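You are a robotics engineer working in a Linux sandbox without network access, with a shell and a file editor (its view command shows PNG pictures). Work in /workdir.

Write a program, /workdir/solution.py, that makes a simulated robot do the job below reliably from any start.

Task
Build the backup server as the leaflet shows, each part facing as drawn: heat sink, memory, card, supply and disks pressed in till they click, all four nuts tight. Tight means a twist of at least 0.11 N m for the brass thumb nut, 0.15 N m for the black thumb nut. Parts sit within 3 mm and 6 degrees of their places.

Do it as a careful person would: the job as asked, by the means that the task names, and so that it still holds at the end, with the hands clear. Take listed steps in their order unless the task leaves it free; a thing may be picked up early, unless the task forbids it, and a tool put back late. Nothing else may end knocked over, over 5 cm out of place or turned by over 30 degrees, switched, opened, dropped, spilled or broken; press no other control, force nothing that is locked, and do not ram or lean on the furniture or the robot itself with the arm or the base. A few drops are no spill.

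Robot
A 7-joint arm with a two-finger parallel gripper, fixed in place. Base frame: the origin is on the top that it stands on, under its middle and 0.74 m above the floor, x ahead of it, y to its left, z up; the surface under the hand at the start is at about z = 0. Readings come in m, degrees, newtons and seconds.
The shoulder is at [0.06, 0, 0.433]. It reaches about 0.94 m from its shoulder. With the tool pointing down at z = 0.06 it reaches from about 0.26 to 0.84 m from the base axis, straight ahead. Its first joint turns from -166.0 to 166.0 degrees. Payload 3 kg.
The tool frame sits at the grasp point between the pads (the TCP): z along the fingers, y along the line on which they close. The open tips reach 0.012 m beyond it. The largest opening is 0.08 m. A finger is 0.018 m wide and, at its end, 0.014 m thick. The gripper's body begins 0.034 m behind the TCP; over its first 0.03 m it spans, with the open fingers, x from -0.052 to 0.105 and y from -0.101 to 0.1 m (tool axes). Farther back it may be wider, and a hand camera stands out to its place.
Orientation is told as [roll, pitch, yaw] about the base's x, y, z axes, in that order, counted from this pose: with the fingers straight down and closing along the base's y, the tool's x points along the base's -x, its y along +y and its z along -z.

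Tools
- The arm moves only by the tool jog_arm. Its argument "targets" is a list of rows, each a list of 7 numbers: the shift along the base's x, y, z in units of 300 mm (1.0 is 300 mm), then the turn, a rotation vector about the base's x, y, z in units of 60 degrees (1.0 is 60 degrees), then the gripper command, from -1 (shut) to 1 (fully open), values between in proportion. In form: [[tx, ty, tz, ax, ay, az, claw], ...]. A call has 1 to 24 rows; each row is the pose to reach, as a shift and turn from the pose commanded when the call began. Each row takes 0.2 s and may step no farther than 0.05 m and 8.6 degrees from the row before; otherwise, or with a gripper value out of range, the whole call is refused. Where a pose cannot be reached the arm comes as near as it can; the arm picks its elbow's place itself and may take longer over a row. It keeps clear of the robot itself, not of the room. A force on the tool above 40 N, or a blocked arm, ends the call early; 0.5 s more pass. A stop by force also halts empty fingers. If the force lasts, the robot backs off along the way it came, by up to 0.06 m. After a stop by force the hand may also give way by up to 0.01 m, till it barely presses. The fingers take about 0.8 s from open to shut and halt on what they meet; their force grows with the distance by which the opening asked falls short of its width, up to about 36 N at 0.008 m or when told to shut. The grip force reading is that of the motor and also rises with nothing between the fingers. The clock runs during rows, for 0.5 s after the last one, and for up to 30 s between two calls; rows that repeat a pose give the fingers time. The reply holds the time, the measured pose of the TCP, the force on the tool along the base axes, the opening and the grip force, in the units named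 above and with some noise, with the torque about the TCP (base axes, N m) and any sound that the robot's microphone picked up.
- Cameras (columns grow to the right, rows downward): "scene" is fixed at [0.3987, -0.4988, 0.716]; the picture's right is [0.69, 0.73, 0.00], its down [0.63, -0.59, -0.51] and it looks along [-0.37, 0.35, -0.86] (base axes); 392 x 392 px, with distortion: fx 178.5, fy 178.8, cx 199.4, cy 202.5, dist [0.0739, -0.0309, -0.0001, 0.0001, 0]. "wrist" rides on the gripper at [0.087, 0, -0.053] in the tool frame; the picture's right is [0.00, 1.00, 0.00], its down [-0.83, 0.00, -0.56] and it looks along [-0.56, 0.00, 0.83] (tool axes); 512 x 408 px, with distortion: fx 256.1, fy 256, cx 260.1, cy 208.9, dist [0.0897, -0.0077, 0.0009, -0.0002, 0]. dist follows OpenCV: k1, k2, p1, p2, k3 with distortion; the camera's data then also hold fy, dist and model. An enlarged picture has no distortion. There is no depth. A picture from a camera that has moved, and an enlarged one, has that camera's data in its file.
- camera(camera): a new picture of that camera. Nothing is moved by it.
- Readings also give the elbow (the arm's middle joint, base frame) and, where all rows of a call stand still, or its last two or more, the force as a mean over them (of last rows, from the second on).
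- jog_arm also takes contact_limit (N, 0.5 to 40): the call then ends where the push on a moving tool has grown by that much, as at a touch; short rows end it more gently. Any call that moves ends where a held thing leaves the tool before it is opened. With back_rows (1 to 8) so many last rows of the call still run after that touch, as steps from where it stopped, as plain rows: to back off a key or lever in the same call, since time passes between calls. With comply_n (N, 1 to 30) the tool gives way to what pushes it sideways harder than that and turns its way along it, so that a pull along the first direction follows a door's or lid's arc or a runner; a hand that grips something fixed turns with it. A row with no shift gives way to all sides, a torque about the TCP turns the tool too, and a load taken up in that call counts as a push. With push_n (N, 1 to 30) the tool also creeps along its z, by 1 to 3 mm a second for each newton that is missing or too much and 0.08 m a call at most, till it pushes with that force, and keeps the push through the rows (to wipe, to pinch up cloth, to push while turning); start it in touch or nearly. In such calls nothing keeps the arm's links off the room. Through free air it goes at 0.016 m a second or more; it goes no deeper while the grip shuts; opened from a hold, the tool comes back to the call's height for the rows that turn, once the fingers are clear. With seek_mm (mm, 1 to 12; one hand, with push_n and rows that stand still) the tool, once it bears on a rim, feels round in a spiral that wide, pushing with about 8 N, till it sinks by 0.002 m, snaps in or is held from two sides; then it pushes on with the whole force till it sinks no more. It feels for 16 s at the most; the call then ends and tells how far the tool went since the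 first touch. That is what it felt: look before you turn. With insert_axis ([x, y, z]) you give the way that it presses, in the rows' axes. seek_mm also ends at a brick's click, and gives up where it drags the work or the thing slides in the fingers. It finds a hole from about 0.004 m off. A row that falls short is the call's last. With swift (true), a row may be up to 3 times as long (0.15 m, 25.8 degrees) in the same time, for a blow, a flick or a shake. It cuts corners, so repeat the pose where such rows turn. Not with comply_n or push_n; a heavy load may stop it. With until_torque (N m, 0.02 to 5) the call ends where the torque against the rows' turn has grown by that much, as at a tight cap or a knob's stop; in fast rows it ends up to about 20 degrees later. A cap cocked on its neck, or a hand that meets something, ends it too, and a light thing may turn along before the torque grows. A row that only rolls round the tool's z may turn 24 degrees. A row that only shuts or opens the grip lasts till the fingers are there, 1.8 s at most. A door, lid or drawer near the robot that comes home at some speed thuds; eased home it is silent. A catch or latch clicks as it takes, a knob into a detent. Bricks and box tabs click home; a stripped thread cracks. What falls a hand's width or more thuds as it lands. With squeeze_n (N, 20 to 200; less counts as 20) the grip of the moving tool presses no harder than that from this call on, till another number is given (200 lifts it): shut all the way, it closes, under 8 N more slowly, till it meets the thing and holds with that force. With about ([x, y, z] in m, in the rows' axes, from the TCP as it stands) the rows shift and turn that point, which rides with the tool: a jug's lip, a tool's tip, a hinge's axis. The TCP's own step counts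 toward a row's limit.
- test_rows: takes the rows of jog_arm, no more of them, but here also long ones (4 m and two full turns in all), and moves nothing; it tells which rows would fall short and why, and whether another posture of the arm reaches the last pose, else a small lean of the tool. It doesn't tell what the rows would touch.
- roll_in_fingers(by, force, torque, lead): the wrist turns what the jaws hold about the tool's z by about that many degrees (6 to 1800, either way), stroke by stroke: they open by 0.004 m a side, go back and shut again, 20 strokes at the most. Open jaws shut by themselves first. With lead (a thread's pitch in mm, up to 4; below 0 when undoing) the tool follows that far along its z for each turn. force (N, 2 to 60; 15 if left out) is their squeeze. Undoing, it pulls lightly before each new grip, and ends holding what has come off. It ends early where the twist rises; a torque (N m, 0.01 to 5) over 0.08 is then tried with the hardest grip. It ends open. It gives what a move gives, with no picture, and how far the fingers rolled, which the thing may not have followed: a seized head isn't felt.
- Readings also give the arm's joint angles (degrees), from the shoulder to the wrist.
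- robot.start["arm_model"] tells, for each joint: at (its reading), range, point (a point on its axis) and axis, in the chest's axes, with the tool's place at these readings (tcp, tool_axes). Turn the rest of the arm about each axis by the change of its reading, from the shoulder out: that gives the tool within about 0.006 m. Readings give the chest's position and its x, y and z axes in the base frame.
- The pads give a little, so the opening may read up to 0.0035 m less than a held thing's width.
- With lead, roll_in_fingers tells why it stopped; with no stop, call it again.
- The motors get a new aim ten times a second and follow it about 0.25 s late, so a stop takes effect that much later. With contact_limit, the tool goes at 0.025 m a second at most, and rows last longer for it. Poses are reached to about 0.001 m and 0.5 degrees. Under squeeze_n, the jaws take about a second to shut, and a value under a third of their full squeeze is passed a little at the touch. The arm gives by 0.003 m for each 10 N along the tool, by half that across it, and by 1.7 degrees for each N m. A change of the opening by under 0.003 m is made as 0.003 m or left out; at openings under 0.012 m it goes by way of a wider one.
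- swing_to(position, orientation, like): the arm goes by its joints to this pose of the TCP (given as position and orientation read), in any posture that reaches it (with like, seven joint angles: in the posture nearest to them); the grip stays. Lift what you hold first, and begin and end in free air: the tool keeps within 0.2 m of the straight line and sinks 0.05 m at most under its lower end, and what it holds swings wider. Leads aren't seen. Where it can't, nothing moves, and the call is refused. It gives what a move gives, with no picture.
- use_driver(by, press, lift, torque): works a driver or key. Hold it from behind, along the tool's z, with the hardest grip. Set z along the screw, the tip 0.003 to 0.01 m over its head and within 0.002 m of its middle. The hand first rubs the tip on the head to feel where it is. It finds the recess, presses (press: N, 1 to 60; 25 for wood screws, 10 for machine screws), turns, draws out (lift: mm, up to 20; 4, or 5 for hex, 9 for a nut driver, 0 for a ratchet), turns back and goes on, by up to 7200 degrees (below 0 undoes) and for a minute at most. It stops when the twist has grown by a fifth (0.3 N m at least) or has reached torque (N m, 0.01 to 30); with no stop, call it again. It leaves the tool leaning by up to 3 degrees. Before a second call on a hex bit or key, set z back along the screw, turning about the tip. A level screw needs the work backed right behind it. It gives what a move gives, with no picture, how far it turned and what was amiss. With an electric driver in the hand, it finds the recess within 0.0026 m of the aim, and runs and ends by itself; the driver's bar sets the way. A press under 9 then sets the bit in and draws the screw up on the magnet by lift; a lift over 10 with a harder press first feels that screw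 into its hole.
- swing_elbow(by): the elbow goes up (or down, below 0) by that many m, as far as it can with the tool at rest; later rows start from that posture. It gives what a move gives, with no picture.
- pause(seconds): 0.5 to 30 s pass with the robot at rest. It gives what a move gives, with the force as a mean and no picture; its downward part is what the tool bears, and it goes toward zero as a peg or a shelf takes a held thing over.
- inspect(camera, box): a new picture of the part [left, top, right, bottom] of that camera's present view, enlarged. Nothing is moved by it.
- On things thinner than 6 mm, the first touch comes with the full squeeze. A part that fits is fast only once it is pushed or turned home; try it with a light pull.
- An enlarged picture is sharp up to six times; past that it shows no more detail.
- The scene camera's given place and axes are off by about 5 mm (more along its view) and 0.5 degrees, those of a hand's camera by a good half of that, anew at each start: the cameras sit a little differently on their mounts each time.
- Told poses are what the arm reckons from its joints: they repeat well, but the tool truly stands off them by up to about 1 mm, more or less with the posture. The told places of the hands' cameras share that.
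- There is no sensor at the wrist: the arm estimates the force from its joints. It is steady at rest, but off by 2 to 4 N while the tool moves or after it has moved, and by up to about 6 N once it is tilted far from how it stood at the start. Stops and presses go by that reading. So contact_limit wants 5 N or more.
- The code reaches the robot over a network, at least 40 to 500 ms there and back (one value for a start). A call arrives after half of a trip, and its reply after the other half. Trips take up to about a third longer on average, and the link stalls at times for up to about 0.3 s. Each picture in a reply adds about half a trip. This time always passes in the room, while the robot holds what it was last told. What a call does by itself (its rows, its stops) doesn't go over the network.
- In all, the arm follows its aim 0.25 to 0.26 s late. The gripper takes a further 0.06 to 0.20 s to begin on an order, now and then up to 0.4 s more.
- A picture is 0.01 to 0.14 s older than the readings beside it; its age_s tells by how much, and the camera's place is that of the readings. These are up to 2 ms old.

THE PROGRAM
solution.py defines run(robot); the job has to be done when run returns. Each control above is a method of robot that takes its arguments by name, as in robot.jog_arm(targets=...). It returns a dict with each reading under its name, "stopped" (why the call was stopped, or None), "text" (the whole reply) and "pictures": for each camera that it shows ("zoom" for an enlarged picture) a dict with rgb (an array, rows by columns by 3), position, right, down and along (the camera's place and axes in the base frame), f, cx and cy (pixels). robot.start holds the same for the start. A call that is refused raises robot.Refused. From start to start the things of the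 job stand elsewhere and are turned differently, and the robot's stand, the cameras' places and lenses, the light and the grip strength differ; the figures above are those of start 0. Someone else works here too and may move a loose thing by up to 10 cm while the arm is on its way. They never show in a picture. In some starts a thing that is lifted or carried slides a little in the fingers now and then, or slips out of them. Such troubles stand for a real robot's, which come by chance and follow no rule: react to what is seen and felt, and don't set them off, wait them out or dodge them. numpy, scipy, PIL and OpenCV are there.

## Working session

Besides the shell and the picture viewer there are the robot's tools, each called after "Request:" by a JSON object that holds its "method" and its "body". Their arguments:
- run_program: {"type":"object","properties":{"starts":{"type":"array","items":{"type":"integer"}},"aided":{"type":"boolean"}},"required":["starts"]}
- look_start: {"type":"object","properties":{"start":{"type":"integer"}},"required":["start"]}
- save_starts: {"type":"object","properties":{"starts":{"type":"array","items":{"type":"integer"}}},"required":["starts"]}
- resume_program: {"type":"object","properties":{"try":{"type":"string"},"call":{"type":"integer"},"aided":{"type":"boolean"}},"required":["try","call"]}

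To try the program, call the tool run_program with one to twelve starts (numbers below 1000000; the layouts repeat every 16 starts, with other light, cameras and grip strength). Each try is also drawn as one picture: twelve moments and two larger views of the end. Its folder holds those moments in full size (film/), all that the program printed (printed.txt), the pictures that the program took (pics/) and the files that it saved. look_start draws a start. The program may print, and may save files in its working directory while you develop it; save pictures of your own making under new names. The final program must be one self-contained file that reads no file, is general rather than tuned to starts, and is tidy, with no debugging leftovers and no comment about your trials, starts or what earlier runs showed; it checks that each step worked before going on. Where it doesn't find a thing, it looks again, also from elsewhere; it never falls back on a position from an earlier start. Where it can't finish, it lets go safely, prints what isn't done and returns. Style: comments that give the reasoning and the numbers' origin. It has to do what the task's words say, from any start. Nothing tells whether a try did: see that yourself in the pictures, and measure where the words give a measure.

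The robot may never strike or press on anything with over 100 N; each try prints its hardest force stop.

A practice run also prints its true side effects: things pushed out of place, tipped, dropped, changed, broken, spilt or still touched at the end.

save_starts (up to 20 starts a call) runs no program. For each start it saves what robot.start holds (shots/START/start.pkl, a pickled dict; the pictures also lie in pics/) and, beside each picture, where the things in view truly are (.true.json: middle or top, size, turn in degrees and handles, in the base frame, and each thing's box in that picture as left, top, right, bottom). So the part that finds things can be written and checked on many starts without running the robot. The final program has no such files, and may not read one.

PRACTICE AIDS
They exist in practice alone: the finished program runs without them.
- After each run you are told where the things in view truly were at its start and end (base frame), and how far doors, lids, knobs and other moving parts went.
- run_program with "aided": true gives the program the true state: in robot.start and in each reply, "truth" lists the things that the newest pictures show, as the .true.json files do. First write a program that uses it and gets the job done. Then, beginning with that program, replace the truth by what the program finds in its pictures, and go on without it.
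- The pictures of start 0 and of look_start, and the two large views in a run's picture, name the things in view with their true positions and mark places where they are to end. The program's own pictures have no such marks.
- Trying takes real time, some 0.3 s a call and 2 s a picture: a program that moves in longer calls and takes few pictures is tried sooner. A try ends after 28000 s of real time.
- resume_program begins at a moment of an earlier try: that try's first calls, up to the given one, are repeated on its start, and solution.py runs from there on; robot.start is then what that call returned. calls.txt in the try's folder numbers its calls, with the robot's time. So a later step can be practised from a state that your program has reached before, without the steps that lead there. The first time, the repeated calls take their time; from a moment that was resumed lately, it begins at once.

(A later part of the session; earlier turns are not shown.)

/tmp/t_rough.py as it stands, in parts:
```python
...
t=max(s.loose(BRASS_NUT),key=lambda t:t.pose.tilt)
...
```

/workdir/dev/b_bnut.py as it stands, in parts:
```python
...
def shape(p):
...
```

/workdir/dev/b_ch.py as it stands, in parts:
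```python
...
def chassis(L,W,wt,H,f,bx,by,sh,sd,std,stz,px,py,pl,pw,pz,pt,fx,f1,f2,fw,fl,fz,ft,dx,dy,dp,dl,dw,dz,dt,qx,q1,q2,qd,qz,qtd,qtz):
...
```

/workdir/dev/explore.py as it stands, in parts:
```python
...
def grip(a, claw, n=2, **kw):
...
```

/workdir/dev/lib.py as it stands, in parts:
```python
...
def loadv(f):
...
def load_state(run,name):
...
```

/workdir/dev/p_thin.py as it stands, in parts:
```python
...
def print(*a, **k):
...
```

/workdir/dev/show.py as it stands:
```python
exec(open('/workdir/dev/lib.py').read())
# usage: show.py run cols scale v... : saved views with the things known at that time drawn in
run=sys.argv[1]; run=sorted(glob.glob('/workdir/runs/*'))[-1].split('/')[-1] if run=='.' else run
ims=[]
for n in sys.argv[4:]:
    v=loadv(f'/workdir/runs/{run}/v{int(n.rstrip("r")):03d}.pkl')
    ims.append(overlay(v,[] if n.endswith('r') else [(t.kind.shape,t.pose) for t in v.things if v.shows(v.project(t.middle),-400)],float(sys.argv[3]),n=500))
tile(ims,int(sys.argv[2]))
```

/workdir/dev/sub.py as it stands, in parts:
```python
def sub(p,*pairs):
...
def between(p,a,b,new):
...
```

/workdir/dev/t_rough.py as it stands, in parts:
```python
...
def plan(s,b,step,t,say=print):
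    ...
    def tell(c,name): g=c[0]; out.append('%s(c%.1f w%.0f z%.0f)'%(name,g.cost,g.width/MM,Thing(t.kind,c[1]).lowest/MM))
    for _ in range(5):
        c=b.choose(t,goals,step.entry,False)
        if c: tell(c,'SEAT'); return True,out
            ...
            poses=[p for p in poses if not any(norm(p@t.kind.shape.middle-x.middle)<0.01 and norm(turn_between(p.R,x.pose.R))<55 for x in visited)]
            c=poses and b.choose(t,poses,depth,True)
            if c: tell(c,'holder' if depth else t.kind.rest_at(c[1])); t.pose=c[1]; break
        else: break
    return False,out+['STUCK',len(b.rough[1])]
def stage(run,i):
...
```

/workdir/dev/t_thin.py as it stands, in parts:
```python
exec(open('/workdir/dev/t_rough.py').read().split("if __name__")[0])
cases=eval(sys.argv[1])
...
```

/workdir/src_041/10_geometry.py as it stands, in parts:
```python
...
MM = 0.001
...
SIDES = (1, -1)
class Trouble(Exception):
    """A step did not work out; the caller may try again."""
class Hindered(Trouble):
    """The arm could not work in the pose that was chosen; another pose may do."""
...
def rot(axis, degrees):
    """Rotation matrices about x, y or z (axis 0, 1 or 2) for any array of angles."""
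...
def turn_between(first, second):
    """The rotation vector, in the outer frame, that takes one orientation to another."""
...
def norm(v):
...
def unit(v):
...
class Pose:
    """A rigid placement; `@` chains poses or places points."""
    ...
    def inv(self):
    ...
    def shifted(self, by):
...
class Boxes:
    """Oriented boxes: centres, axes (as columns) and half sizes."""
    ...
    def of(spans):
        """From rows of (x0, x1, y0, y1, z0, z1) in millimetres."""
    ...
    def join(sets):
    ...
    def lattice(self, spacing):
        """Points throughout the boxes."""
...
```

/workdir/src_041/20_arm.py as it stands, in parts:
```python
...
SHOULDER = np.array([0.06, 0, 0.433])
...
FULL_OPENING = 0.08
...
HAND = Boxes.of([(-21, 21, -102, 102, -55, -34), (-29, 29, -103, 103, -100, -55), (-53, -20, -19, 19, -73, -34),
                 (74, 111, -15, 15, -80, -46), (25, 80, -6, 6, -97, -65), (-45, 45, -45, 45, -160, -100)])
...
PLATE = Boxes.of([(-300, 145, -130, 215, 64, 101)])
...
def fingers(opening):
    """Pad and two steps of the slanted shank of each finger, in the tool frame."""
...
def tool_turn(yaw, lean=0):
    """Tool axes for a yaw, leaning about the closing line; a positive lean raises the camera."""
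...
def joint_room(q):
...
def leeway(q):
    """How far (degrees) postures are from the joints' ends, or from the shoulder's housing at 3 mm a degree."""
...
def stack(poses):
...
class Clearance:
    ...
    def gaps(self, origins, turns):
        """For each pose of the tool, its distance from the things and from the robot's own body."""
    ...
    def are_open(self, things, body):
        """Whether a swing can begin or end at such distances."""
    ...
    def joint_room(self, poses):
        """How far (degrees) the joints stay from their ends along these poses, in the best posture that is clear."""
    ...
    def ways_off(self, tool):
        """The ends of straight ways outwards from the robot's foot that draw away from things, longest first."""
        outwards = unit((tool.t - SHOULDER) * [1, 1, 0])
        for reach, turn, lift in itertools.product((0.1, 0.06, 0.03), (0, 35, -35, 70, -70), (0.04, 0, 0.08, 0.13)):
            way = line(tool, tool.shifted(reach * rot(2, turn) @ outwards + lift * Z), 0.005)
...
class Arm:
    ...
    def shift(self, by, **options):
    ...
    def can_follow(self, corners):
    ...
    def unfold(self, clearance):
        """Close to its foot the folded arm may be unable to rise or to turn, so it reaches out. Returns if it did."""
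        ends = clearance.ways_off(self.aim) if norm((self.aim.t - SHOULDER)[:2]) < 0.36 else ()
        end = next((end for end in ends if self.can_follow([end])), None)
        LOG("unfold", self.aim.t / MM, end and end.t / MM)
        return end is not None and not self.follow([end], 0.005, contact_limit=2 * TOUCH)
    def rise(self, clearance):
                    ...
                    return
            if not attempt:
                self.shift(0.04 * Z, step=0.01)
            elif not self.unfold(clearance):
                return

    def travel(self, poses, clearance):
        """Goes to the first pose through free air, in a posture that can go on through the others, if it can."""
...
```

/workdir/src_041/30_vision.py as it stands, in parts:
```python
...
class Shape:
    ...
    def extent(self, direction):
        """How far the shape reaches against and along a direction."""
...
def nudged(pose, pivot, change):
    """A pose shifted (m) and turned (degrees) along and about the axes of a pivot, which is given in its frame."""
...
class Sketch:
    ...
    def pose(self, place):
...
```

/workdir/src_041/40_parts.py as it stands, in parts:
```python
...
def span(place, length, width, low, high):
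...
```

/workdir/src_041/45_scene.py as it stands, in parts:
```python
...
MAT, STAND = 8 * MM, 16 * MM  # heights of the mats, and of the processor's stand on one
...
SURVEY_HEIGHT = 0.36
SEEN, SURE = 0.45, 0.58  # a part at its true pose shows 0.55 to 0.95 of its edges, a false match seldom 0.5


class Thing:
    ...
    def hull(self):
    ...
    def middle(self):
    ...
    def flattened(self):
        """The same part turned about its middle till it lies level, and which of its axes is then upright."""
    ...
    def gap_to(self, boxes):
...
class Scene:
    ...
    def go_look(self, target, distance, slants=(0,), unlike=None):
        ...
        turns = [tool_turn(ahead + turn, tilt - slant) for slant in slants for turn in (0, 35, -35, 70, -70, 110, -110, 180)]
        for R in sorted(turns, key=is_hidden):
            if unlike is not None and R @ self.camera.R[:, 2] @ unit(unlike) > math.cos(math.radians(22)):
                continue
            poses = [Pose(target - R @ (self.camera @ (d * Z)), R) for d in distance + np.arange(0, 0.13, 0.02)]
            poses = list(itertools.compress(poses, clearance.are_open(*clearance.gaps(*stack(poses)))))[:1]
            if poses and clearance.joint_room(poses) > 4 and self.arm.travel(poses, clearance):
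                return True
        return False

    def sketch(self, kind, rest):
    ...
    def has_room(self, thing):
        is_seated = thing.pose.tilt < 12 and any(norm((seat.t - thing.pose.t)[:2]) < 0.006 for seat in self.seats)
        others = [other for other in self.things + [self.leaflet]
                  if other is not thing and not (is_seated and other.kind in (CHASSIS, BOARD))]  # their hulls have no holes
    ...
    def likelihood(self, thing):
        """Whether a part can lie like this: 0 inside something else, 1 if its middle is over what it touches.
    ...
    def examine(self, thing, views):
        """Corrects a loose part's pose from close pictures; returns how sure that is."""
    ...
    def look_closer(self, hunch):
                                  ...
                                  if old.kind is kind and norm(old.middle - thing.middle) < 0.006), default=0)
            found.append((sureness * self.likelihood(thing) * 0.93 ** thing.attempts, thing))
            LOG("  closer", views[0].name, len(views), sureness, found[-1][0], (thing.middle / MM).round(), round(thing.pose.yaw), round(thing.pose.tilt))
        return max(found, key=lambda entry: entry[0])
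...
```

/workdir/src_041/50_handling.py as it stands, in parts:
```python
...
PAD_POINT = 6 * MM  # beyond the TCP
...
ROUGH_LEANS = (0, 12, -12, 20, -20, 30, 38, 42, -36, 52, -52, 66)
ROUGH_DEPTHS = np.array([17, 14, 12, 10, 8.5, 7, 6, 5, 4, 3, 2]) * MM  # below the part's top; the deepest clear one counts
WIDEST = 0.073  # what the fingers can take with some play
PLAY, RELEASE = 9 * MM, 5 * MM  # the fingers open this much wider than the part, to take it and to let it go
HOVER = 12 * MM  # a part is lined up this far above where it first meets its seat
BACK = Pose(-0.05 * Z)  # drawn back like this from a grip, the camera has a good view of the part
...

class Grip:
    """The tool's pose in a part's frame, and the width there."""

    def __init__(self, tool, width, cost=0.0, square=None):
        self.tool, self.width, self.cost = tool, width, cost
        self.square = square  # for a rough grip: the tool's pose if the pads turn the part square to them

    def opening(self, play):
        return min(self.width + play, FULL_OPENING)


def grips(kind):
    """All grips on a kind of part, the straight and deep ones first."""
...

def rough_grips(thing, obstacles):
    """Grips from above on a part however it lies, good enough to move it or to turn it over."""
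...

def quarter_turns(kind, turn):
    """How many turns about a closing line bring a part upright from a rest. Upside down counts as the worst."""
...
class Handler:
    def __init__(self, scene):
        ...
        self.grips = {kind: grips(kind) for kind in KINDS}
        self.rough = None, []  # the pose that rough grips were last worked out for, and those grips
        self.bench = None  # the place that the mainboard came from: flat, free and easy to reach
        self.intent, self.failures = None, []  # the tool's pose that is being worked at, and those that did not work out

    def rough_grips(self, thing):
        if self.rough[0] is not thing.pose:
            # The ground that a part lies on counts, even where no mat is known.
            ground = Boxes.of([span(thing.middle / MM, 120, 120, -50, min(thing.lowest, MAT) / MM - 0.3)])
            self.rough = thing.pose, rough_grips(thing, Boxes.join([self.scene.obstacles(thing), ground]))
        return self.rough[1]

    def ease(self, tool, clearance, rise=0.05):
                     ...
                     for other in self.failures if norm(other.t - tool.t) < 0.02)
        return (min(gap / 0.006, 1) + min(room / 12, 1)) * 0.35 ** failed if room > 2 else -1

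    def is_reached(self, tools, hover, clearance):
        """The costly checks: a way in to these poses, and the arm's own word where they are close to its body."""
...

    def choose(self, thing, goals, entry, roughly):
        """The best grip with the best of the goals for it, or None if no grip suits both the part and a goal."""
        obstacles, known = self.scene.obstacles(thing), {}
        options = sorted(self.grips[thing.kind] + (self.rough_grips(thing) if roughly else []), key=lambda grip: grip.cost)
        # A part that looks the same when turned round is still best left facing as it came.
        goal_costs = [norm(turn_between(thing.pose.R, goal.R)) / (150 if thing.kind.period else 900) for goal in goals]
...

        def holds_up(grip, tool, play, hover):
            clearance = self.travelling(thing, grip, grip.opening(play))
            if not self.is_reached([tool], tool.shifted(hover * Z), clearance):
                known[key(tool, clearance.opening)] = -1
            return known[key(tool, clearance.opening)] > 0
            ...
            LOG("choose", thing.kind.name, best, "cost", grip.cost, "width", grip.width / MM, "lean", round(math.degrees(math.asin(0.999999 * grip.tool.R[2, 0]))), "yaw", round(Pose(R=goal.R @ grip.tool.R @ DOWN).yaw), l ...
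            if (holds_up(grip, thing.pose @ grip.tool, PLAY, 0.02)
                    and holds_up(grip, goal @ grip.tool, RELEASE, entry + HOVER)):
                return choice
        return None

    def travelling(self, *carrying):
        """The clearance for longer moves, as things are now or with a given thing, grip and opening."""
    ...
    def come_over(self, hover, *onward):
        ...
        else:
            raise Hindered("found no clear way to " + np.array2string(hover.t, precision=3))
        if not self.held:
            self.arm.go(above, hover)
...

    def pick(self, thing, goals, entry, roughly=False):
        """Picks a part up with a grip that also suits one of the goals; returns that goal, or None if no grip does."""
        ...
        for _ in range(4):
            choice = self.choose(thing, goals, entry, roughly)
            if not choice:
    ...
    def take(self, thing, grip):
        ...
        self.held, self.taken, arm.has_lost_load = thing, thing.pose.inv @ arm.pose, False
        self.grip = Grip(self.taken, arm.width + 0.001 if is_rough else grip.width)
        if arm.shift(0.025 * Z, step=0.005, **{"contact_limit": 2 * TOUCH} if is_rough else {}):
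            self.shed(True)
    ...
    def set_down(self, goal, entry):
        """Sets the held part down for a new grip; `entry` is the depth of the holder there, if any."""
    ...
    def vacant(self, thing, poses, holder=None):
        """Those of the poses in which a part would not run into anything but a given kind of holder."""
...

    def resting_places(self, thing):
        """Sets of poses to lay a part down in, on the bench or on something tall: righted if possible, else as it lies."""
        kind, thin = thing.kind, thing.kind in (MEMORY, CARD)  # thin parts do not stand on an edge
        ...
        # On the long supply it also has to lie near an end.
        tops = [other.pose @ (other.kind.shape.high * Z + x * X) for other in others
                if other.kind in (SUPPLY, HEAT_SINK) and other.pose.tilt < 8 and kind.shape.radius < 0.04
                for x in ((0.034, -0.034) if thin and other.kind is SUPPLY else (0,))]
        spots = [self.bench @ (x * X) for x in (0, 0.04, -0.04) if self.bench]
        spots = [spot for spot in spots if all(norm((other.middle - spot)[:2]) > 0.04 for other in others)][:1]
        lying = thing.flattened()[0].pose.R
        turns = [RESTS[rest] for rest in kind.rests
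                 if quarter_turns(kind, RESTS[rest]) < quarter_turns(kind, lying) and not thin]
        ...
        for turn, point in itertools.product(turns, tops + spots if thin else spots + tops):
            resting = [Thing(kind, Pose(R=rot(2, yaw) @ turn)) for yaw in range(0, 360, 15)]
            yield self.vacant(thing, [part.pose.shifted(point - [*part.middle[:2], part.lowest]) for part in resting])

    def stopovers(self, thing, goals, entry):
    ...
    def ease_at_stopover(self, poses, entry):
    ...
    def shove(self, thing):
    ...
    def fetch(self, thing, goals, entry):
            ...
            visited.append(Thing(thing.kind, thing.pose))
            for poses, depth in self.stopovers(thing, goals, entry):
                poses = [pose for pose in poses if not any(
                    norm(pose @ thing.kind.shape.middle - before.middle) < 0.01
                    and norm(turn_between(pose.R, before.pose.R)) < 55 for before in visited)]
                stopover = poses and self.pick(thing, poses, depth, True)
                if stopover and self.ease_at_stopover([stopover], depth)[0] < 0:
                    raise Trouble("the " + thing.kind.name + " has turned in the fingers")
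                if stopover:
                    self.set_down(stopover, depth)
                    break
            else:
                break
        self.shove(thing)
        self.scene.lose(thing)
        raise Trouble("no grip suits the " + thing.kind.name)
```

```bash
cd /workdir && for s in 62 59; do echo == $s; grep -n "TROUBLE\|shove\|DROP\|closer\|FAILED\|STEP" runs/041_start$s/log.txt | cut -c1-150 | tail -32; done
```

```text
== 62
241:  closer v101 2 0.71 0.53 [ 365. -105.   15.] -102 78
243:  closer v101 2 0.31 0.23 [ 364. -101.   17.] 159 88
245:  closer v101 2 0.72 0.54 [ 365. -105.   15.] -102 78
279:TROUBLE 560 no grip suits the brass thumb nut
282:  closer v127 2 0.72 0.50 [ 364. -105.   15.] -102 78
284:  closer v127 2 0.23 0.16 [ 363. -108.   19.] -2 29
286:  closer v127 2 0.72 0.50 [ 364. -105.   15.] -102 78
363:TROUBLE 728 no grip suits the brass thumb nut
366:  closer v185 2 0.72 0.47 [ 364. -105.   16.] -102 77
368:  closer v185 2 0.29 0.19 [ 363. -102.   14.] 145 88
370:  closer v185 2 0.72 0.46 [ 364. -105.   16.] -102 77
447:TROUBLE 893 no grip suits the brass thumb nut
450:  closer v243 2 0.72 0.43 [ 365. -105.   15.] -102 77
452:  closer v243 2 0.29 0.17 [ 364. -100.   15.] 127 88
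454:  closer v243 2 0.72 0.43 [ 365. -105.   15.] -102 78
567:FAILED 2 the brass thumb nut is not to be found
569:STEP 3 processor True 9
579:DROP 1244 [160.5 415.6  94.7]
580:TROUBLE 1245 forced drop
589:  closer v366 2 0.67 0.67 [160. 394.  16.] 178 15
591:  closer v366 2 0.63 0.63 [160. 394.  14.] -2 16
593:  closer v366 2 0.62 0.62 [160. 394.  14.] -2 16
609:TROUBLE 1296 the processor has slid in the fingers
641:STEP 4 heat sink False 32
657:STEP 5 memory module True 27
680:STEP 6 memory module True 4
689:DROP 1463 [361.3 245.5  51.4]
690:TROUBLE 1464 forced drop
694:  closer v385 2 0.61 0.61 [360. 245.  22.] -90 1
696:  closer v385 2 0.57 0.57 [360. 245.  22.] -90 180
698:  closer v385 2 0.60 0.60 [360. 245.  22.] 90 0
713:STEP 7 card True 26
== 59
643:  closer v285 2 0.76 0.46 [ 267. -358.   10.] -175 90
645:  closer v285 2 0.32 0.32 [ 235. -361.    9.] 4 90
647:  closer v285 2 0.23 0.23 [ 232. -363.   41.] 34 87
675:  closer v303 2 0.76 0.46 [ 267. -359.   10.] -175 90
677:  closer v303 2 0.77 0.46 [ 267. -359.   10.] 5 90
679:  closer v303 2 0.09 0.09 [ 263. -346.   32.] -175 59
706:shove memory module [ 207.56 -396.33   21.64] [16.09 13.5   0.  ] False 0 150
707:  shoved [ 224.  -382.7   22. ] [-0.9 -1.5  1.5] None
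708:TROUBLE 1203 the memory module had to be moved to get a grip on it
712:  closer v329 2 0.77 0.46 [ 268. -357.   10.] -176 90
714:  closer v329 2 0.76 0.46 [ 268. -357.   10.] 4 90
716:  closer v329 2 0.76 0.46 [ 268. -357.   10.] -176 90
733:  closer v339 2 0.77 0.46 [ 268. -357.   10.] 4 90
735:  closer v339 2 0.76 0.46 [ 268. -357.   10.] -176 90
737:  closer v339 2 0.77 0.46 [ 268. -357.   10.] 4 90
741:  closer v341 2 0.78 0.47 [ 269. -357.   10.] -176 90
743:  closer v341 2 0.78 0.47 [ 269. -357.   10.] 4 90
745:  closer v341 2 0.78 0.47 [ 269. -357.   10.] -176 90
761:  closer v351 2 0.52 0.48 [ 253. -358.   10.] 4 90
763:  closer v351 2 0.74 0.45 [ 268. -357.   10.] -176 90
765:  closer v351 2 0.31 0.31 [ 233. -361.   41.] 40 86
793:  closer v369 2 0.76 0.45 [ 268. -357.   10.] 4 90
795:  closer v369 2 0.75 0.45 [ 268. -357.   10.] -176 90
797:  closer v369 2 0.11 0.11 [ 266. -345.   34.] -176 59
827:TROUBLE 1388 no grip suits the memory module
828:FAILED 6 gave up on the memory module
830:STEP 7 card True 12
837:DROP 1402 [287.2 257.2 121.6]
838:TROUBLE 1403 forced drop
843:  closer v405 2 0.78 0.78 [323. 127.   5.] -104 78
845:  closer v405 2 0.78 0.78 [323. 127.   5.] -104 78
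847:  closer v405 2 0.78 0.78 [323. 127.   5.] -104 78
```

```bash
cd /workdir && export OPENBLAS_NUM_THREADS=1; python3 dev/show.py 041_start62 2 0.8 93 101 >/dev/null; cp /tmp/m.png /tmp/a.png; python3 dev/show.py 041_start59 2 0.8 295 303 > /dev/null; python3 -c "
import cv2,numpy as np
a=cv2.imread('/tmp/a.png');b=cv2.imread('/tmp/m.png');w=max(a.shape[1],b.shape[1])
cv2.imwrite('/tmp/m.png',np.vstack([np.pad(x,((0,0),(0,w-x.shape[1]),(0,0))) for x in (a,b)]))"; grep -n "shove\|choose" runs/041_start59/log.txt | sed -n '/memory/p' | cut -c1-140 | tail -22
```

```text
230:choose memory module 5.89 cost 0.00 width 68.00 lean 0 yaw 178 4
249:shove memory module [399.58 151.96  36.1 ] [11.46 65.    0.  ] False 0 0
287:choose memory module 5.83 cost 0.00 width 68.00 lean 0 yaw 178 4
310:choose memory module 5.77 cost 0.00 width 68.00 lean 0 yaw 178 4
336:shove memory module [393.59 141.85  13.4 ] [-66.   0.   0.] False 0 30
353:choose memory module 1.35 cost 2.47 width 30.00 lean 0 yaw 121 474
382:shove memory module [ 220.84 -318.79   21.15] [ 16.09 -13.5    0.  ] False 0 0
706:shove memory module [ 207.56 -396.33   21.64] [16.09 13.5   0.  ] False 0 150
824:choose memory module 0.74 cost 3.07 width 30.00 lean 0 yaw 4 426
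```

View /tmp/m.png

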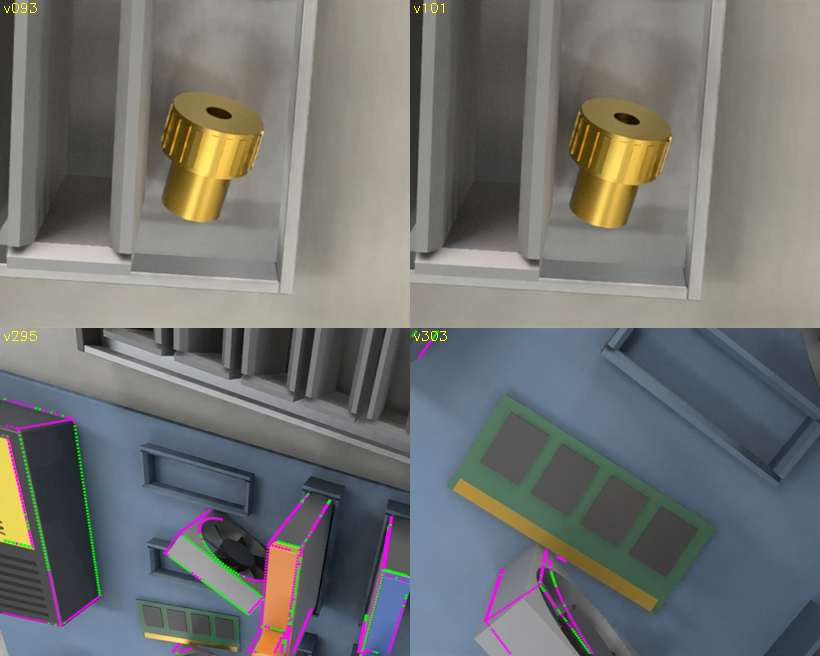

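```bash
cd /workdir
cat > /tmp/e.py <<'E'
exec(open('/workdir/dev/sub.py').read())
sub('src/20_arm.py',
('''            if not attempt:
                self.shift(0.04 * Z, step=0.01)
            elif not self.unfold(clearance):
                return
''','''            if not attempt:  # short of the end of its reach, where the folded arm would jam
                lift = next((lift for lift in (0.04, 0.025, 0.01) if self.can_follow([self.aim.shifted((lift + 0.012) * Z)])), 0)
                self.shift(lift * Z, step=0.01)
            elif not self.unfold(clearance):
                return
'''),
('''(0.04, 0, 0.08, 0.13)):''','''(0.04, 0, 0.08, 0.13, -0.03)):'''),
('''        ends = clearance.ways_off(self.aim) if norm((self.aim.t - SHOULDER)[:2]) < 0.36 else ()
        end = next((end for end in ends if self.can_follow([end])), None)
''','''        is_folded = norm((self.aim.t - SHOULDER)[:2]) < 0.36 or leeway(self.q[None])[0] < 2
        end = next((end for end in clearance.ways_off(self.aim) if self.can_follow([end])), None) if is_folded else None
'''))
sub('src/45_scene.py',
('''        for R in sorted(turns, key=is_hidden):
            if unlike is not None and R @ self.camera.R[:, 2] @ unit(unlike) > math.cos(math.radians(22)):
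                continue
            poses = [Pose(target - R @ (self.camera @ (d * Z)), R) for d in distance + np.arange(0, 0.13, 0.02)]
            poses = list(itertools.compress(poses, clearance.are_open(*clearance.gaps(*stack(poses)))))[:1]
            if poses and clearance.joint_room(poses) > 4 and self.arm.travel(poses, clearance):
                return True
        return False
''','''        options = []
        for R in sorted(turns, key=is_hidden):
            if unlike is None or R @ self.camera.R[:, 2] @ unit(unlike) < math.cos(math.radians(22)):
                poses = [Pose(target - R @ (self.camera @ (d * Z)), R) for d in distance + np.arange(0, 0.13, 0.02)]
                options += list(itertools.compress(poses, clearance.are_open(*clearance.gaps(*stack(poses)))))[:1]
        options = (pose for pose in options if clearance.joint_room([pose]) > 4)
        return any(self.arm.travel([pose], clearance) for pose in itertools.islice(options, 8))
'''),
('''        is_seated = thing.pose.tilt < 12 and any(norm((seat.t - thing.pose.t)[:2]) < 0.006 for seat in self.seats)
''','''        is_seated = any(norm((seat.t - thing.middle)[:2]) < max(0.006, thing.kind.shape.radius * (thing.pose.tilt > 5))
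                        and thing.lowest > seat.t[2] - 0.003 and thing.pose.tilt < 60 for seat in self.seats)
'''),
('''            found.append((sureness * self.likelihood(thing) * 0.93 ** thing.attempts, thing))
''','''            found.append((sureness * self.likelihood(thing) * (0.93 ** thing.attempts if sureness < CERTAIN else 1), thing))
'''),
('''SEEN, SURE = 0.45, 0.58  # a part at its true pose shows 0.55 to 0.95 of its edges, a false match seldom 0.5
''','''SEEN, SURE, CERTAIN = 0.45, 0.58, 0.68  # a part at its true pose shows 0.55 to 0.95 of its edges, a false match seldom 0.5
'''))
sub('src/50_handling.py',
('''        return (min(gap / 0.006, 1) + min(room / 12, 1)) * 0.35 ** failed if room > 2 else -1
''','''        return (min(gap / 0.006, 1) + min(room / 12, 1)) * 0.35 ** failed if room > 2 and failed < 2.5 else -1
'''),
('''        def holds_up(grip, tool, play, hover):
            clearance = self.travelling(thing, grip, grip.opening(play))
            if not self.is_reached([tool], tool.shifted(hover * Z), clearance):
''','''        def holds_up(load, grip, tool, play, hover):
            clearance = self.travelling(load, grip, grip.opening(play))
            if not self.is_reached([tool], hover, clearance):
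'''),
('''            if (holds_up(grip, thing.pose @ grip.tool, PLAY, 0.02)
                    and holds_up(grip, goal @ grip.tool, RELEASE, entry + HOVER)):
                return choice
''','''            here, there = thing.pose @ grip.tool, goal @ grip.tool
            if (holds_up(None, grip, here, PLAY, here @ BACK) and holds_up(thing, grip, here, PLAY, here.shifted(0.02 * Z))
                    and holds_up(thing, grip, there, RELEASE, there.shifted((entry + HOVER) * Z))):
                return choice
'''),
('''        else:
            raise Hindered("found no clear way to "''','''        else:
            self.failures.append(self.intent)  # this counts twice, as another try is unlikely to go better
            raise Hindered("found no clear way to "'''),
('''        tops = [other.pose @ (other.kind.shape.high * Z + x * X) for other in others
''','''        others.sort(key=lambda other: norm(other.middle - thing.middle))
        tops = [other.pose @ (other.kind.shape.high * Z + x * X) for other in others
'''))
E
python3 /tmp/e.py && grep -n "def edge_samples" -B2 -A3 src/30_vision.py | head -5; grep -n "class Shape" -A32 src/30_vision.py | cut -c1-200
```

```text
225-        return self.in_sight(shape, pose, points).sum() / max((~shape.hides(pose.inv @ self.camera.t, points)).sum(), 1)
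226-
227:    def edge_samples(self, shape, pose, count):
228-        """About so many places on the shape's edges that are in sight, as `spaced` gives them, and the lines."""
229-        lines = shape.outline(pose.inv @ self.camera.t)
37:class Shape:
38-    """Blocks and upright rods, with lines drawn on them."""
39-
40-    CORNERS = np.array(list(itertools.product((-1, 1), repeat=3)))
41-    EDGES = np.array([(a, b) for a, b in itertools.combinations(CORNERS, 2) if abs(a - b).sum() == 2])
42-
43-    def __init__(self, solids, lines=()):
44-        self.centres, self.halves, self.is_round = (np.array([s[i] for s in solids]) for i in range(3))
45-        self.colours = [s[3] for s in solids]
46-        lines = list(lines)
47-        for centre, half, is_round, colour in solids:
48-            if colour and is_round:
49-                lines += [ring((centre + end * half * Z) / MM, 2 * half[0] / MM) for end in (-1, 1)]
50-            elif colour:  # a solid without a colour only hides what is behind it
51-                lines.append(centre + half * self.EDGES)
52-        self.lines = np.concatenate(lines + [np.zeros((0, 2, 3))])
53-        self.low, self.high = (self.centres - self.halves).min(0), (self.centres + self.halves).max(0)
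54-        self.middle, self.radius = (self.low + self.high) / 2, norm(self.high - self.low) / 2
55-        self.corners = self.middle + (self.high - self.low) / 2 * self.CORNERS
56-
57-    def extent(self, direction):
58-        """How far the shape reaches against and along a direction."""
59-        square, round_ = self.halves @ abs(direction), self.halves[:, ::2] @ [norm(direction[:2]), abs(direction[2])]
60-        reach = np.where(self.is_round, round_, square)
61-        return (self.centres @ direction - reach).min(), (self.centres @ direction + reach).max()
62-
63-    def outline(self, eye):
64-        """All line segments, with the flanks of the rods as seen from this point."""
65-        seen = self.is_round & np.array([bool(c) for c in self.colours])
66-        centres, halves = self.centres[seen], self.halves[seen]
67-        away = (eye - centres) * [1, 1, 0]
68-        spread = np.degrees(np.arccos(np.minimum(halves[:, 0] / np.maximum(norm(away), 1e-6), 1)))
69-        flanks = [centres + np.einsum("nij,nj->ni", rot(2, side * spread), unit(away)) * halves[:, :1]
```

```bash
cd /workdir && cat > /tmp/e.py <<'E'
exec(open('/workdir/dev/sub.py').read())
between('src/50_handling.py','class Grip:','def grips(kind):','''class Grip:
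    """The tool's pose in a part's frame, and the width there."""

    def __init__(self, tool, width, cost=0.0, square=None, play=PLAY):
        self.tool, self.width, self.cost, self.play = tool, width, cost, play
        self.square = square  # for a rough grip: the tool's pose if the pads turn the part square to them

    def opening(self, play):
        return min(self.width + min(play, self.play), FULL_OPENING)


''')
between('src/50_handling.py','def rough_grips(thing, obstacles):','def quarter_turns','''def rough_grips(thing, obstacles, random=None):
    """Grips from above on a part however it lies, good enough to move it or to turn it over.
    With `random` they come at odd angles and with less play, for a part in a tight spot."""
    kind, R, found = thing.kind, thing.pose.R, []
    up = np.argmax(abs(R[2]))
    first, upward = np.eye(3)[(up + 1) % 3], np.eye(3)[up] * np.sign(R[2, up])
    is_round, play = kind.period == 0 and up == 2, RELEASE if random else PLAY
    for turn in range(0, 360, 15 if is_round else 90):
        # In the part's frame: along the pads, along the closing line, and up.
        axes = np.stack([first, np.cross(upward, first), upward], 1) @ rot(2, turn)
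        low, high = np.array([kind.shape.extent(axis) for axis in axes.T]).T
        size, roll = high - low, math.degrees(math.asin(R[2] @ axes[:, 1]))
        # Where room is short the hand may come askew, or level over a part that slants.
        skews = [0 * Z] + [angle * Z for angle in (15, -15, 30, -30) if not is_round] + [-roll * X] * (3 < abs(roll) < 25)
        variants = itertools.product(skews, ROUGH_LEANS, (0, -0.27, 0.27))
        if random:
            variants = [(random.triangular(-1, 0, 1, 3) * [28, 0, 38], random.uniform(-60, 68), random.uniform(-0.45, 0.45))
                        for _ in range(150 if is_round else 900)]
        for skew, lean, aside in variants:
            angles = np.radians(abs(skew))
            width = size[1] / math.cos(norm(angles)) + np.minimum(size[::-1], 0.018) @ np.tan(angles)
            if width > WIDEST:
                continue
            # The tips' lowest corner goes to some depth, and the middle of what the pads then cover goes on the spot.
            turned, corner = tool_turn(0, lean), np.array([-9 * np.sign(lean), 0, 12]) * MM
            inwards, sunk = turned @ (PAD_POINT * Z - corner), size[1] / 2 * math.sin(angles[0])
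            depths = ROUGH_DEPTHS[ROUGH_DEPTHS < size[2] + 0.004]
            spot = (low + high) / 2 + aside * size * X
            tips = spot - np.minimum(1, np.minimum(depths, size[2]) / 2 / inwards[2])[:, None] * inwards
            tips[:, 2] = high[2] - depths - sunk
            squares = [Pose(R=axes) @ Pose(tip - turned @ corner, turned) for tip in tips]
            skewing = nudged(Pose(), Pose(axes @ spot, axes), np.r_[0, 0, 0, skew])
            tools = [skewing @ square for square in squares]
            hand = fingers(min(width + play, FULL_OPENING))
            if random:  # in a tight spot the palm may limit the depth, too
                hand = Boxes.join([hand, HAND])
            clear = hand.gaps(*stack([thing.pose @ tool for tool in tools]), obstacles, 0.003) > 0.0012
            i = np.argmax(clear)
            if clear[i] and HAND.gaps(*stack([tools[i]]), kind.hull)[0] > 0.002:
                shallow = max(0, 1 - depths[i] / min(size[2] - 0.001, 0.01))
                cost = 1.8 + abs(lean) / 60 + 1.5 * abs(aside) + 2 * shallow + norm(skew) ** 0.5 / 4
                found.append(Grip(tools[i], width, cost, squares[i], play))
    return found


''')
sub('src/50_handling.py',
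('''        self.rough = None, []  # the pose that rough grips were last worked out for, and those grips
''','''        self.rough = None, []  # the pose and roughness that grips were last worked out for, and those grips
'''),
('''    def rough_grips(self, thing):
        if self.rough[0] is not thing.pose:
            # The ground that a part lies on counts, even where no mat is known.
            ground = Boxes.of([span(thing.middle / MM, 120, 120, -50, min(thing.lowest, MAT) / MM - 0.3)])
            self.rough = thing.pose, rough_grips(thing, Boxes.join([self.scene.obstacles(thing), ground]))
        return self.rough[1]
''','''    def rough_grips(self, thing, roughness):
        if self.rough[0] != (thing.pose, roughness):
            # The ground that a part lies on counts, even where no mat is known.
            ground = Boxes.of([span(thing.middle / MM, 120, 120, -50, min(thing.lowest, MAT) / MM - 0.3)])
            obstacles, random = Boxes.join([self.scene.obstacles(thing), ground]), self.arm.random
            self.rough = (thing.pose, roughness), rough_grips(thing, obstacles, random if roughness == ODD else None)
        return self.rough[1]
'''),
('def choose(self, thing, goals, entry, roughly):','def choose(self, thing, goals, entry, roughness):'),
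('''        options = sorted(self.grips[thing.kind] + (self.rough_grips(thing) if roughly else []), key=lambda grip: grip.cost)
''','''        options = self.grips[thing.kind] + (self.rough_grips(thing, roughness) if roughness != FINE else [])
        options.sort(key=lambda grip: grip.cost)
'''),
('def pick(self, thing, goals, entry, roughly=False):','def pick(self, thing, goals, entry, roughness=FINE):'),
('self.choose(thing, goals, entry, roughly)','self.choose(thing, goals, entry, roughness)'),
('''HOVER = 12 * MM''','''FINE, ROUGH, ODD = range(3)  # grips that fit a part in; that only move it; that only get it out of a tight spot
HOVER = 12 * MM'''),
('''        self.grip = Grip(self.taken, arm.width + 0.001 if is_rough else grip.width)
''','''        self.grip = Grip(self.taken, arm.width + 0.001 if is_rough else grip.width)
'''),
('''        spots = [self.bench @ (x * X) for x in (0, 0.04, -0.04) if self.bench]
        spots = [spot for spot in spots if all(norm((other.middle - spot)[:2]) > 0.04 for other in others)][:1]
        lying = thing.flattened()[0].pose.R
''','''        spots, lying = self.bench_spots(thing), thing.flattened()[0].pose.R
'''),
('''            resting = [Thing(kind, Pose(R=rot(2, yaw) @ turn)) for yaw in range(0, 360, 15)]
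            yield self.vacant(thing, [part.pose.shifted(point - [*part.middle[:2], part.lowest]) for part in resting])
''','''            yield self.poses_on(thing, point, turn)
'''),
('''    def resting_places(self, thing):
''','''    def bench_spots(self, thing):
        """A free spot on the bench, if there is one."""
        spots = [self.bench @ (x * X) for x in (0, 0.04, -0.04) if self.bench]
        others = [other for other in self.scene.things if other is not thing]
        return [spot for spot in spots if all(norm((other.middle - spot)[:2]) > 0.04 for other in others)][:1]

    def poses_on(self, thing, point, turn):
        """The vacant poses in which a part, turned so and then about the vertical, rests on a point."""
        resting = [Thing(thing.kind, Pose(R=rot(2, yaw) @ turn)) for yaw in range(0, 360, 15)]
        return self.vacant(thing, [part.pose.shifted(point - [*part.middle[:2], part.lowest]) for part in resting])

    def resting_places(self, thing):
'''),
('''            for poses, depth in self.stopovers(thing, goals, entry):
                poses = [pose for pose in poses if not any(
                    norm(pose @ thing.kind.shape.middle - before.middle) < 0.01
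                    and norm(turn_between(pose.R, before.pose.R)) < 55 for before in visited)]
                stopover = poses and self.pick(thing, poses, depth, True)
                if stopover and self.ease_at_stopover([stopover], depth)[0] < 0:
                    raise Trouble("the " + thing.kind.name + " has turned in the fingers")
                if stopover:
                    self.set_down(stopover, depth)
                    break
            else:
                break
        self.shove(thing)
''','''            for poses, depth in self.stopovers(thing, goals, entry):
                poses = [pose for pose in poses if not any(
                    norm(pose @ thing.kind.shape.middle - before.middle) < 0.01
                    and norm(turn_between(pose.R, before.pose.R)) < 55 for before in visited)]
                stopover = poses and self.pick(thing, poses, depth, ROUGH)
                if stopover and self.ease_at_stopover([stopover], depth)[0] < 0:
                    raise Trouble("the " + thing.kind.name + " has turned in the fingers")
                if stopover:
                    self.set_down(stopover, depth)
                    break
            else:
                break
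        # Any grip will do that gets it out to the bench, where it is let go just above the mat.
        for spot in self.bench_spots(thing):
            poses = self.poses_on(thing, spot + 0.01 * Z, thing.pose.R)
            if poses and norm((thing.middle - spot)[:2]) > 0.05 and self.pick(thing, poses, 0, ODD):
                self.shed()
                raise Trouble("the " + thing.kind.name + " had to be taken out of a tight spot")
        self.shove(thing)
'''))
sub('dev/t_rough.py',("b.choose(t,goals,step.entry,False)","b.choose(t,goals,step.entry,FINE)"),("b.choose(t,poses,depth,True)","b.choose(t,poses,depth,ROUGH)"),
("    return False,out+['STUCK',len(b.rough[1])]","""    n=len(b.rough[1])
    for spot in b.bench_spots(t):
        poses=b.poses_on(t,spot+0.01*Z,t.pose.R); c=poses and norm((t.middle-spot)[:2])>0.05 and b.choose(t,poses,0,ODD)
        if c: tell(c,'ODD'); return 'odd',out+[len(b.rough[1]),round(math.degrees(math.acos(-(t.pose.R@c[0].tool.R)[2,2])))]
    return False,out+['STUCK',n,len(b.rough[1])]"""))
E
python3 /tmp/e.py; cat > dev/t_tight.py <<'E'
exec(open('/workdir/dev/t_rough.py').read().split("if __name__")[0])
# the tight spots that real runs met: the last state that a picture holds of the part
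for run,view,i in eval(sys.argv[1]):
    s,b,step,_=stage(run,i); st=load_state(run,str(i-1)); s.things=st.things; s.chassis=st.chassis
    for k in range(view,view+80):
        v=loadv(f'/workdir/runs/{run}/v{k:03d}.pkl'); ts=[t for t in v.things if t.kind is step.kind and t.pose.tilt>20]
        if ts: s.things=v.things; s.chassis=v.things[0]; t=ts[0]; break
    else: print('none'); continue
    t0=time.time(); print(run,k,(t.middle/MM).round(),*plan(s,b,step,t),round(time.time()-t0),flush=True)
E
grep -n "closer\|TROUBLE" runs/041_start55/log.txt | awk -F: '$1>700' | cut -c1-120 | head -30; grep -n "examine\|closer" runs/041_start62/log.txt | sed -n '/365\|364/p' | tail -2 | cut -c1-220
```

```text
871:  closer v141 2 0.67 0.67 [270.  25.  32.] 89 165
873:  closer v141 2 0.37 0.37 [273.  25.  32.] -91 20
875:  closer v141 2 0.68 0.68 [270.  25.  32.] -91 165
878:TROUBLE 21205 the memory module had to be moved to get a grip on it
883:  closer v143 2 0.71 0.71 [270.  28.  18.] -63 81
885:  closer v143 2 0.69 0.69 [270.  28.  18.] 117 79
887:  closer v143 2 0.08 0.07 [270.  25.  32.] -91 165
888:TROUBLE 21236 no grip suits the memory module
893:  closer v145 2 0.71 0.66 [270.  27.  18.] 117 80
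895:  closer v145 2 0.73 0.68 [270.  27.  18.] -63 82
897:  closer v145 2 0.73 0.68 [270.  27.  18.] -63 82
898:TROUBLE 21265 no grip suits the memory module
903:  closer v147 2 0.70 0.60 [270.  27.  18.] 117 80
905:  closer v147 2 0.73 0.63 [270.  27.  18.] -63 82
907:  closer v147 2 0.72 0.62 [270.  27.  18.] -63 82
908:TROUBLE 21297 no grip suits the memory module
913:  closer v149 2 0.71 0.57 [270.  27.  18.] 117 82
915:  closer v149 2 0.72 0.58 [270.  27.  18.] -63 82
917:  closer v149 2 0.72 0.58 [270.  27.  18.] -63 82
918:TROUBLE 21327 no grip suits the memory module
923:  closer v151 2 0.70 0.52 [270.  27.  18.] 117 82
925:  closer v151 2 0.71 0.53 [270.  27.  18.] -63 83
927:  closer v151 2 0.70 0.53 [270.  27.  18.] -63 82
947:  closer v177 2 0.68 0.51 [270.  27.  18.] 117 82
949:  closer v177 2 0.68 0.51 [270.  27.  18.] -63 83
951:  closer v177 2 0.41 0.41 [262.  38.  41.] 118 82
952:TROUBLE 21475 no grip suits the memory module
957:  closer v179 2 0.72 0.50 [270.  27.  18.] 117 83
959:  closer v179 2 0.72 0.50 [270.  27.  18.] -63 83
961:  closer v179 2 0.72 0.50 [270.  27.  18.] -63 83
452:  closer v243 2 0.29 0.17 [ 364. -100.   15.] 127 88
454:  closer v243 2 0.72 0.43 [ 365. -105.   15.] -102 78
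```

```bash
cd /workdir && export OPENBLAS_NUM_THREADS=1; cat > dev/t_tight.py <<'E'
exec(open('/workdir/dev/t_rough.py').read().split("if __name__")[0])
# the tight spots that real runs met: (run, first of two close views, step, middle, yaw, tilt)
def case(run,view,i,mid,yaw,tilt):
    s,b,step,_=stage(run,i); views=[loadv(f'/workdir/runs/{run}/v{k:03d}.pkl') for k in (view,view+1)]
    s.things=list(views[0].things); s.chassis=s.things[0]; found=[]
    for ax,sg in itertools.product((0,1),SIDES):
        R=rot(2,yaw)@rot(ax,sg*tilt); t=Thing(step.kind,Pose(np.array(mid)*MM-R@step.kind.shape.middle,R)); found.append((s.examine(t,views),t))
    sure,t=max(found,key=lambda e:e[0]); s.things.append(t); return s,b,step,t,sure
CASES=[('041_start62',101,2,(365,-105,15),-102,78),('041_start59',303,6,(267,-359,10),-175,90),('041_start55',145,6,(270,27,18),117,80)]
if __name__=='__main__':
  for c in CASES:
    s,b,step,t,sure=case(*c); t0=time.time(); print(c[0],round(sure,2),(t.middle/MM).round(),*plan(s,b,step,t),round(time.time()-t0),flush=True)
E
python3 dev/t_tight.py
```

```text
041_start62 0.73 [ 365. -105.   15.] False ['STUCK', 0, 0] 24
041_start59 0.77 [ 267. -359.   10.] False ['STUCK', 49, 0] 14
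041_start55 0.71 [270.  27.  18.] False ['STUCK', 0, 0] 11
```

```bash
cd /workdir && export OPENBLAS_NUM_THREADS=1; cat > /tmp/t.py <<'E'
exec(open('/workdir/dev/t_tight.py').read().split("if __name__")[0].replace('exec(open','exec(open',1)) if False else None
src=open('/workdir/dev/t_tight.py').read(); exec(src[:src.rindex('if __name__')])
rnd=np.random.default_rng(0)
for c in CASES:
    s,b,step,t,sure=case(*c); ch=s.chassis.pose; obs=Boxes.join([s.obstacles(t),PLATE])
    print(c[0],'in chassis',((ch.inv@t.middle)/MM).round(),(ch.R.T@t.pose.R).round(2).tolist(), 'gap',t.gap_to(s.obstacles(t))/MM)
    print('  near',[(o.kind.name,((ch.inv@o.middle)/MM).round().tolist()) for o in s.things if o is not t and t.gap_to(o.hull)<0.039])
    pts=t.hull.lattice(0.002); res=[]
    for trial in range(24):
        mu=np.r_[0,0,0,rnd.uniform(0,360),rnd.uniform(-40,60),0]; sd=np.array([8,8,5,40,25,12.])
        for it in range(14):
            xs=mu+sd*rnd.normal(0,1,(60,6)); sc=[]
            for x in xs:
                R=tool_turn(x[3],x[4])@rot(0,x[5]); tool=Pose(t.middle+x[:3]*MM-R[:,2]*0.004,R); L=tool.inv@pts
                inn=(abs(L[:,0])<0.009)&(L[:,2]<0.012)&(L[:,2]>-0.009); core=(abs(L[:,0])<0.007)&(L[:,2]<0.010)
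                if core.sum()<3: sc.append(-0.05-norm(L).min()); continue
                w=2*abs(L[inn|core,1]).max()+0.003
                sc.append(min(Boxes.join([HAND,fingers(w)]).gaps(tool.t[None],R[None],obs,0.006)[0],0.08-w))
            e=xs[np.argsort(sc)[-10:]]; mu,sd=e.mean(0),e.std(0)*1.15+0.1
        res.append((round(max(sc)/MM,1),(xs[np.argmax(sc)]-[0,0,0,ch.yaw,0,0]).round().tolist()))
    for r in sorted(res)[::-1][:4]: print('   ',r)
E
python3 /tmp/t.py
```

```text
041_start62 in chassis [128.  89.  13.] [[0.21, 0.21, -0.95], [-0.04, 0.98, 0.21], [0.98, -0.01, 0.22]] gap -3.4364038268301775
  near [('chassis', [0.0, -1.0, 65.0])]
    (np.float64(0.4), [14.0, 26.0, 16.0, 74.0, 15.0, 0.0])
    (np.float64(-0.1), [3.0, 7.0, 16.0, 434.0, 26.0, 21.0])
    (np.float64(-0.3), [3.0, 7.0, 16.0, 432.0, 23.0, 20.0])
    (np.float64(-0.5), [2.0, -6.0, 17.0, 407.0, -1.0, 1.0])
041_start59 in chassis [304. -62.   9.] [[0.12, 0.0, -0.99], [-0.99, 0.0, -0.12], [0.0, 1.0, 0.0]] gap -3.4603445070931396
  near [('power supply', [246.0, -144.0, 27.0]), ('blue disk', [323.0, 16.0, 66.0]), ('fan', [328.0, -43.0, 32.0])]
    (np.float64(1.3), [-20.0, -13.0, 9.0, 87.0, -10.0, 0.0])
    (np.float64(1.3), [-24.0, -5.0, 9.0, 442.0, -9.0, 0.0])
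    (np.float64(1.3), [-27.0, 1.0, 9.0, 94.0, -8.0, 0.0])
    (np.float64(1.3), [-31.0, -12.0, 9.0, 442.0, -7.0, -0.0])
041_start55 in chassis [-11.  -8.  18.] [[-0.86, 0.27, -0.43], [-0.47, -0.06, 0.88], [0.21, 0.96, 0.18]] gap -1.656153264529604
  near [('chassis', [0.0, -1.0, 65.0]), ('mainboard', [-82.0, -35.0, 27.0]), ('heat sink', [-49.0, -65.0, 41.0]), ('memory module', [-98.0, -7.0, 33.0]), ('processor', [-49.0, -65.0, 22.0]), ('brass thumb nut', [-29.0, 9.0, 30.0])]
    (np.float64(5.8), [-3.0, 2.0, 17.0, 289.0, -10.0, -1.0])
    (np.float64(5.5), [-6.0, 15.0, 16.0, 109.0, 9.0, 2.0])
    (np.float64(5.4), [-3.0, 6.0, 16.0, 109.0, 9.0, 1.0])
    (np.float64(5.2), [-2.0, 8.0, 17.0, 291.0, -7.0, -1.0])
```

```bash
cd /workdir && grep -n "no longer" runs/041_start48/log.txt runs/041_start55/log.txt | cut -c1-120; n=$(grep -n "no longer" runs/041_start48/log.txt | head -1 | cut -d: -f1); sed -n "$((n-22)),$((n+8))p" runs/041_start48/log.txt | cut -c1-210
```

```text
runs/041_start48/log.txt:69:TROUBLE 112 the mainboard is no longer where it was
runs/041_start48/log.txt:521:TROUBLE 1281 the card is no longer where it was
runs/041_start55/log.txt:1332:TROUBLE 22770 the card is no longer where it was
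runs/041_start55/log.txt:1387:TROUBLE 22919 the card is no longer where it was
runs/041_start55/log.txt:1448:TROUBLE 23127 the card is no longer where it was
runs/041_start55/log.txt:1724:TROUBLE 23974 the card is no longer where it was
  examine ['v039'] mainboard [0.75, 0.74, 0.43, 0.73, 0.45, 0.73, 0.28, 0.28, 0.24, 0.28, 0.25, 0.28] [365.48 332.38   8.1 ] -91 0.00
  v039 mainboard 0.72 [365. 332.  20.] -91 0 True
  examine ['v040'] heat sink [0.69, 0.64, 0.38, 0.68, 0.21, 0.68] [209.5  295.12   8.11] 89 0.00
  v040 heat sink 0.68 [210. 295.  24.] 89 0 True
  examine ['v041'] card [0.69, 0.68, 0.51, 0.68, 0.51, 0.68, 0.3, 0.31, 0.28, 0.3, 0.28, 0.28] [292.88 193.61   7.9 ] -91 0.00
  v041 card 0.68 [293. 194.  31.] -91 0 True
  examine ['v042'] memory module [0.74, 0.68, 0.64, 0.66, 0.62, 0.66] [357.91 192.37   7.99] 89 0.00
  v042 memory module 0.66 [358. 192.  23.] 89 0 True
  examine ['v043'] memory module [0.64, 0.44, 0.56, 0.65, 0.6, 0.65] [407.87 191.36   8.02] 89 0.00
  v043 memory module 0.65 [408. 191.  23.] 89 0 True
  examine ['v044'] processor [0.58, 0.61, 0.49, 0.53, 0.63, 0.49, 0.53, 0.64] [210.72 365.2   15.86] -1 0.00
  v044 processor 0.64 [211. 365.  19.] -1 0 True
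  examine ['v045'] brass thumb nut [0.77, 0.77, 0.48, 0.72, 0.47, 0.73] [202.46 180.22   8.18] 0 0.00
  v045 brass thumb nut 0.73 [202. 180.  19.] 0 0 True
  examine ['v046'] brass thumb nut [0.72, 0.71, 0.44, 0.69, 0.43, 0.69] [203.35 230.24   8.12] 1 0.00
  v046 brass thumb nut 0.69 [203. 230.  19.] 0 0 True
== checkpoint s 92 cpu 61.49 t 118.90 MB 256
STEP 0 mainboard False 17
choose mainboard 5.92 cost 0.00 width 22.00 lean 0 yaw 90 4
  examine ['v047'] mainboard [0.14, 0.13, 0.04, 0.12, 0.04, 0.12, 0.16, 0.11, 0.05, 0.1, 0.05, 0.11] [332.58 333.6    8.14] -89 0.30
  examine ['v048'] mainboard [0.07, 0.1, 0.02, 0.09, 0.03, 0.1, 0.1, 0.12, 0.04, 0.12, 0.04, 0.12] [332.48 333.7    7.99] 91 0.30
  examine ['v049'] mainboard [0.1, 0.11, 0.03, 0.08, 0.04, 0.11, 0.22, 0.12, 0.04, 0.12, 0.04, 0.11] [330.03 333.38   8.22] 90 0.20
TROUBLE 112 the mainboard is no longer where it was
   edges 218 2605
  examine ['v050', 'v051'] mainboard [0.36, 0.36, 0.17, 0.17, 0.16, 0.17, 0.31, 0.29, 0.14, 0.16, 0.13, 0.15] [359.11 325.45  72.99] -91 95.00
  closer v050 2 0.35 0.35 [348. 326.  70.] -91 95
  examine ['v050', 'v051'] mainboard [0.16, 0.24, 0.18, 0.14, 0.17, 0.16, 0.18, 0.15, 0.17, 0.15, 0.16, 0.13] [348.88 328.21  61.02] 91 85.30
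  closer v050 2 0.22 0.22 [360. 329.  62.] 90 85
  examine ['v050', 'v051'] mainboard [0.13, 0.1, 0.04, 0.09, 0.04, 0.13, 0.13, 0.12, 0.04, 0.11, 0.04, 0.12] [332.67 333.56   8.39] -89 0.00
  closer v050 2 0.29 0.27 [365. 332.  20.] -91 0
  check heat sink 0.60 [210. 295.  24.]
```

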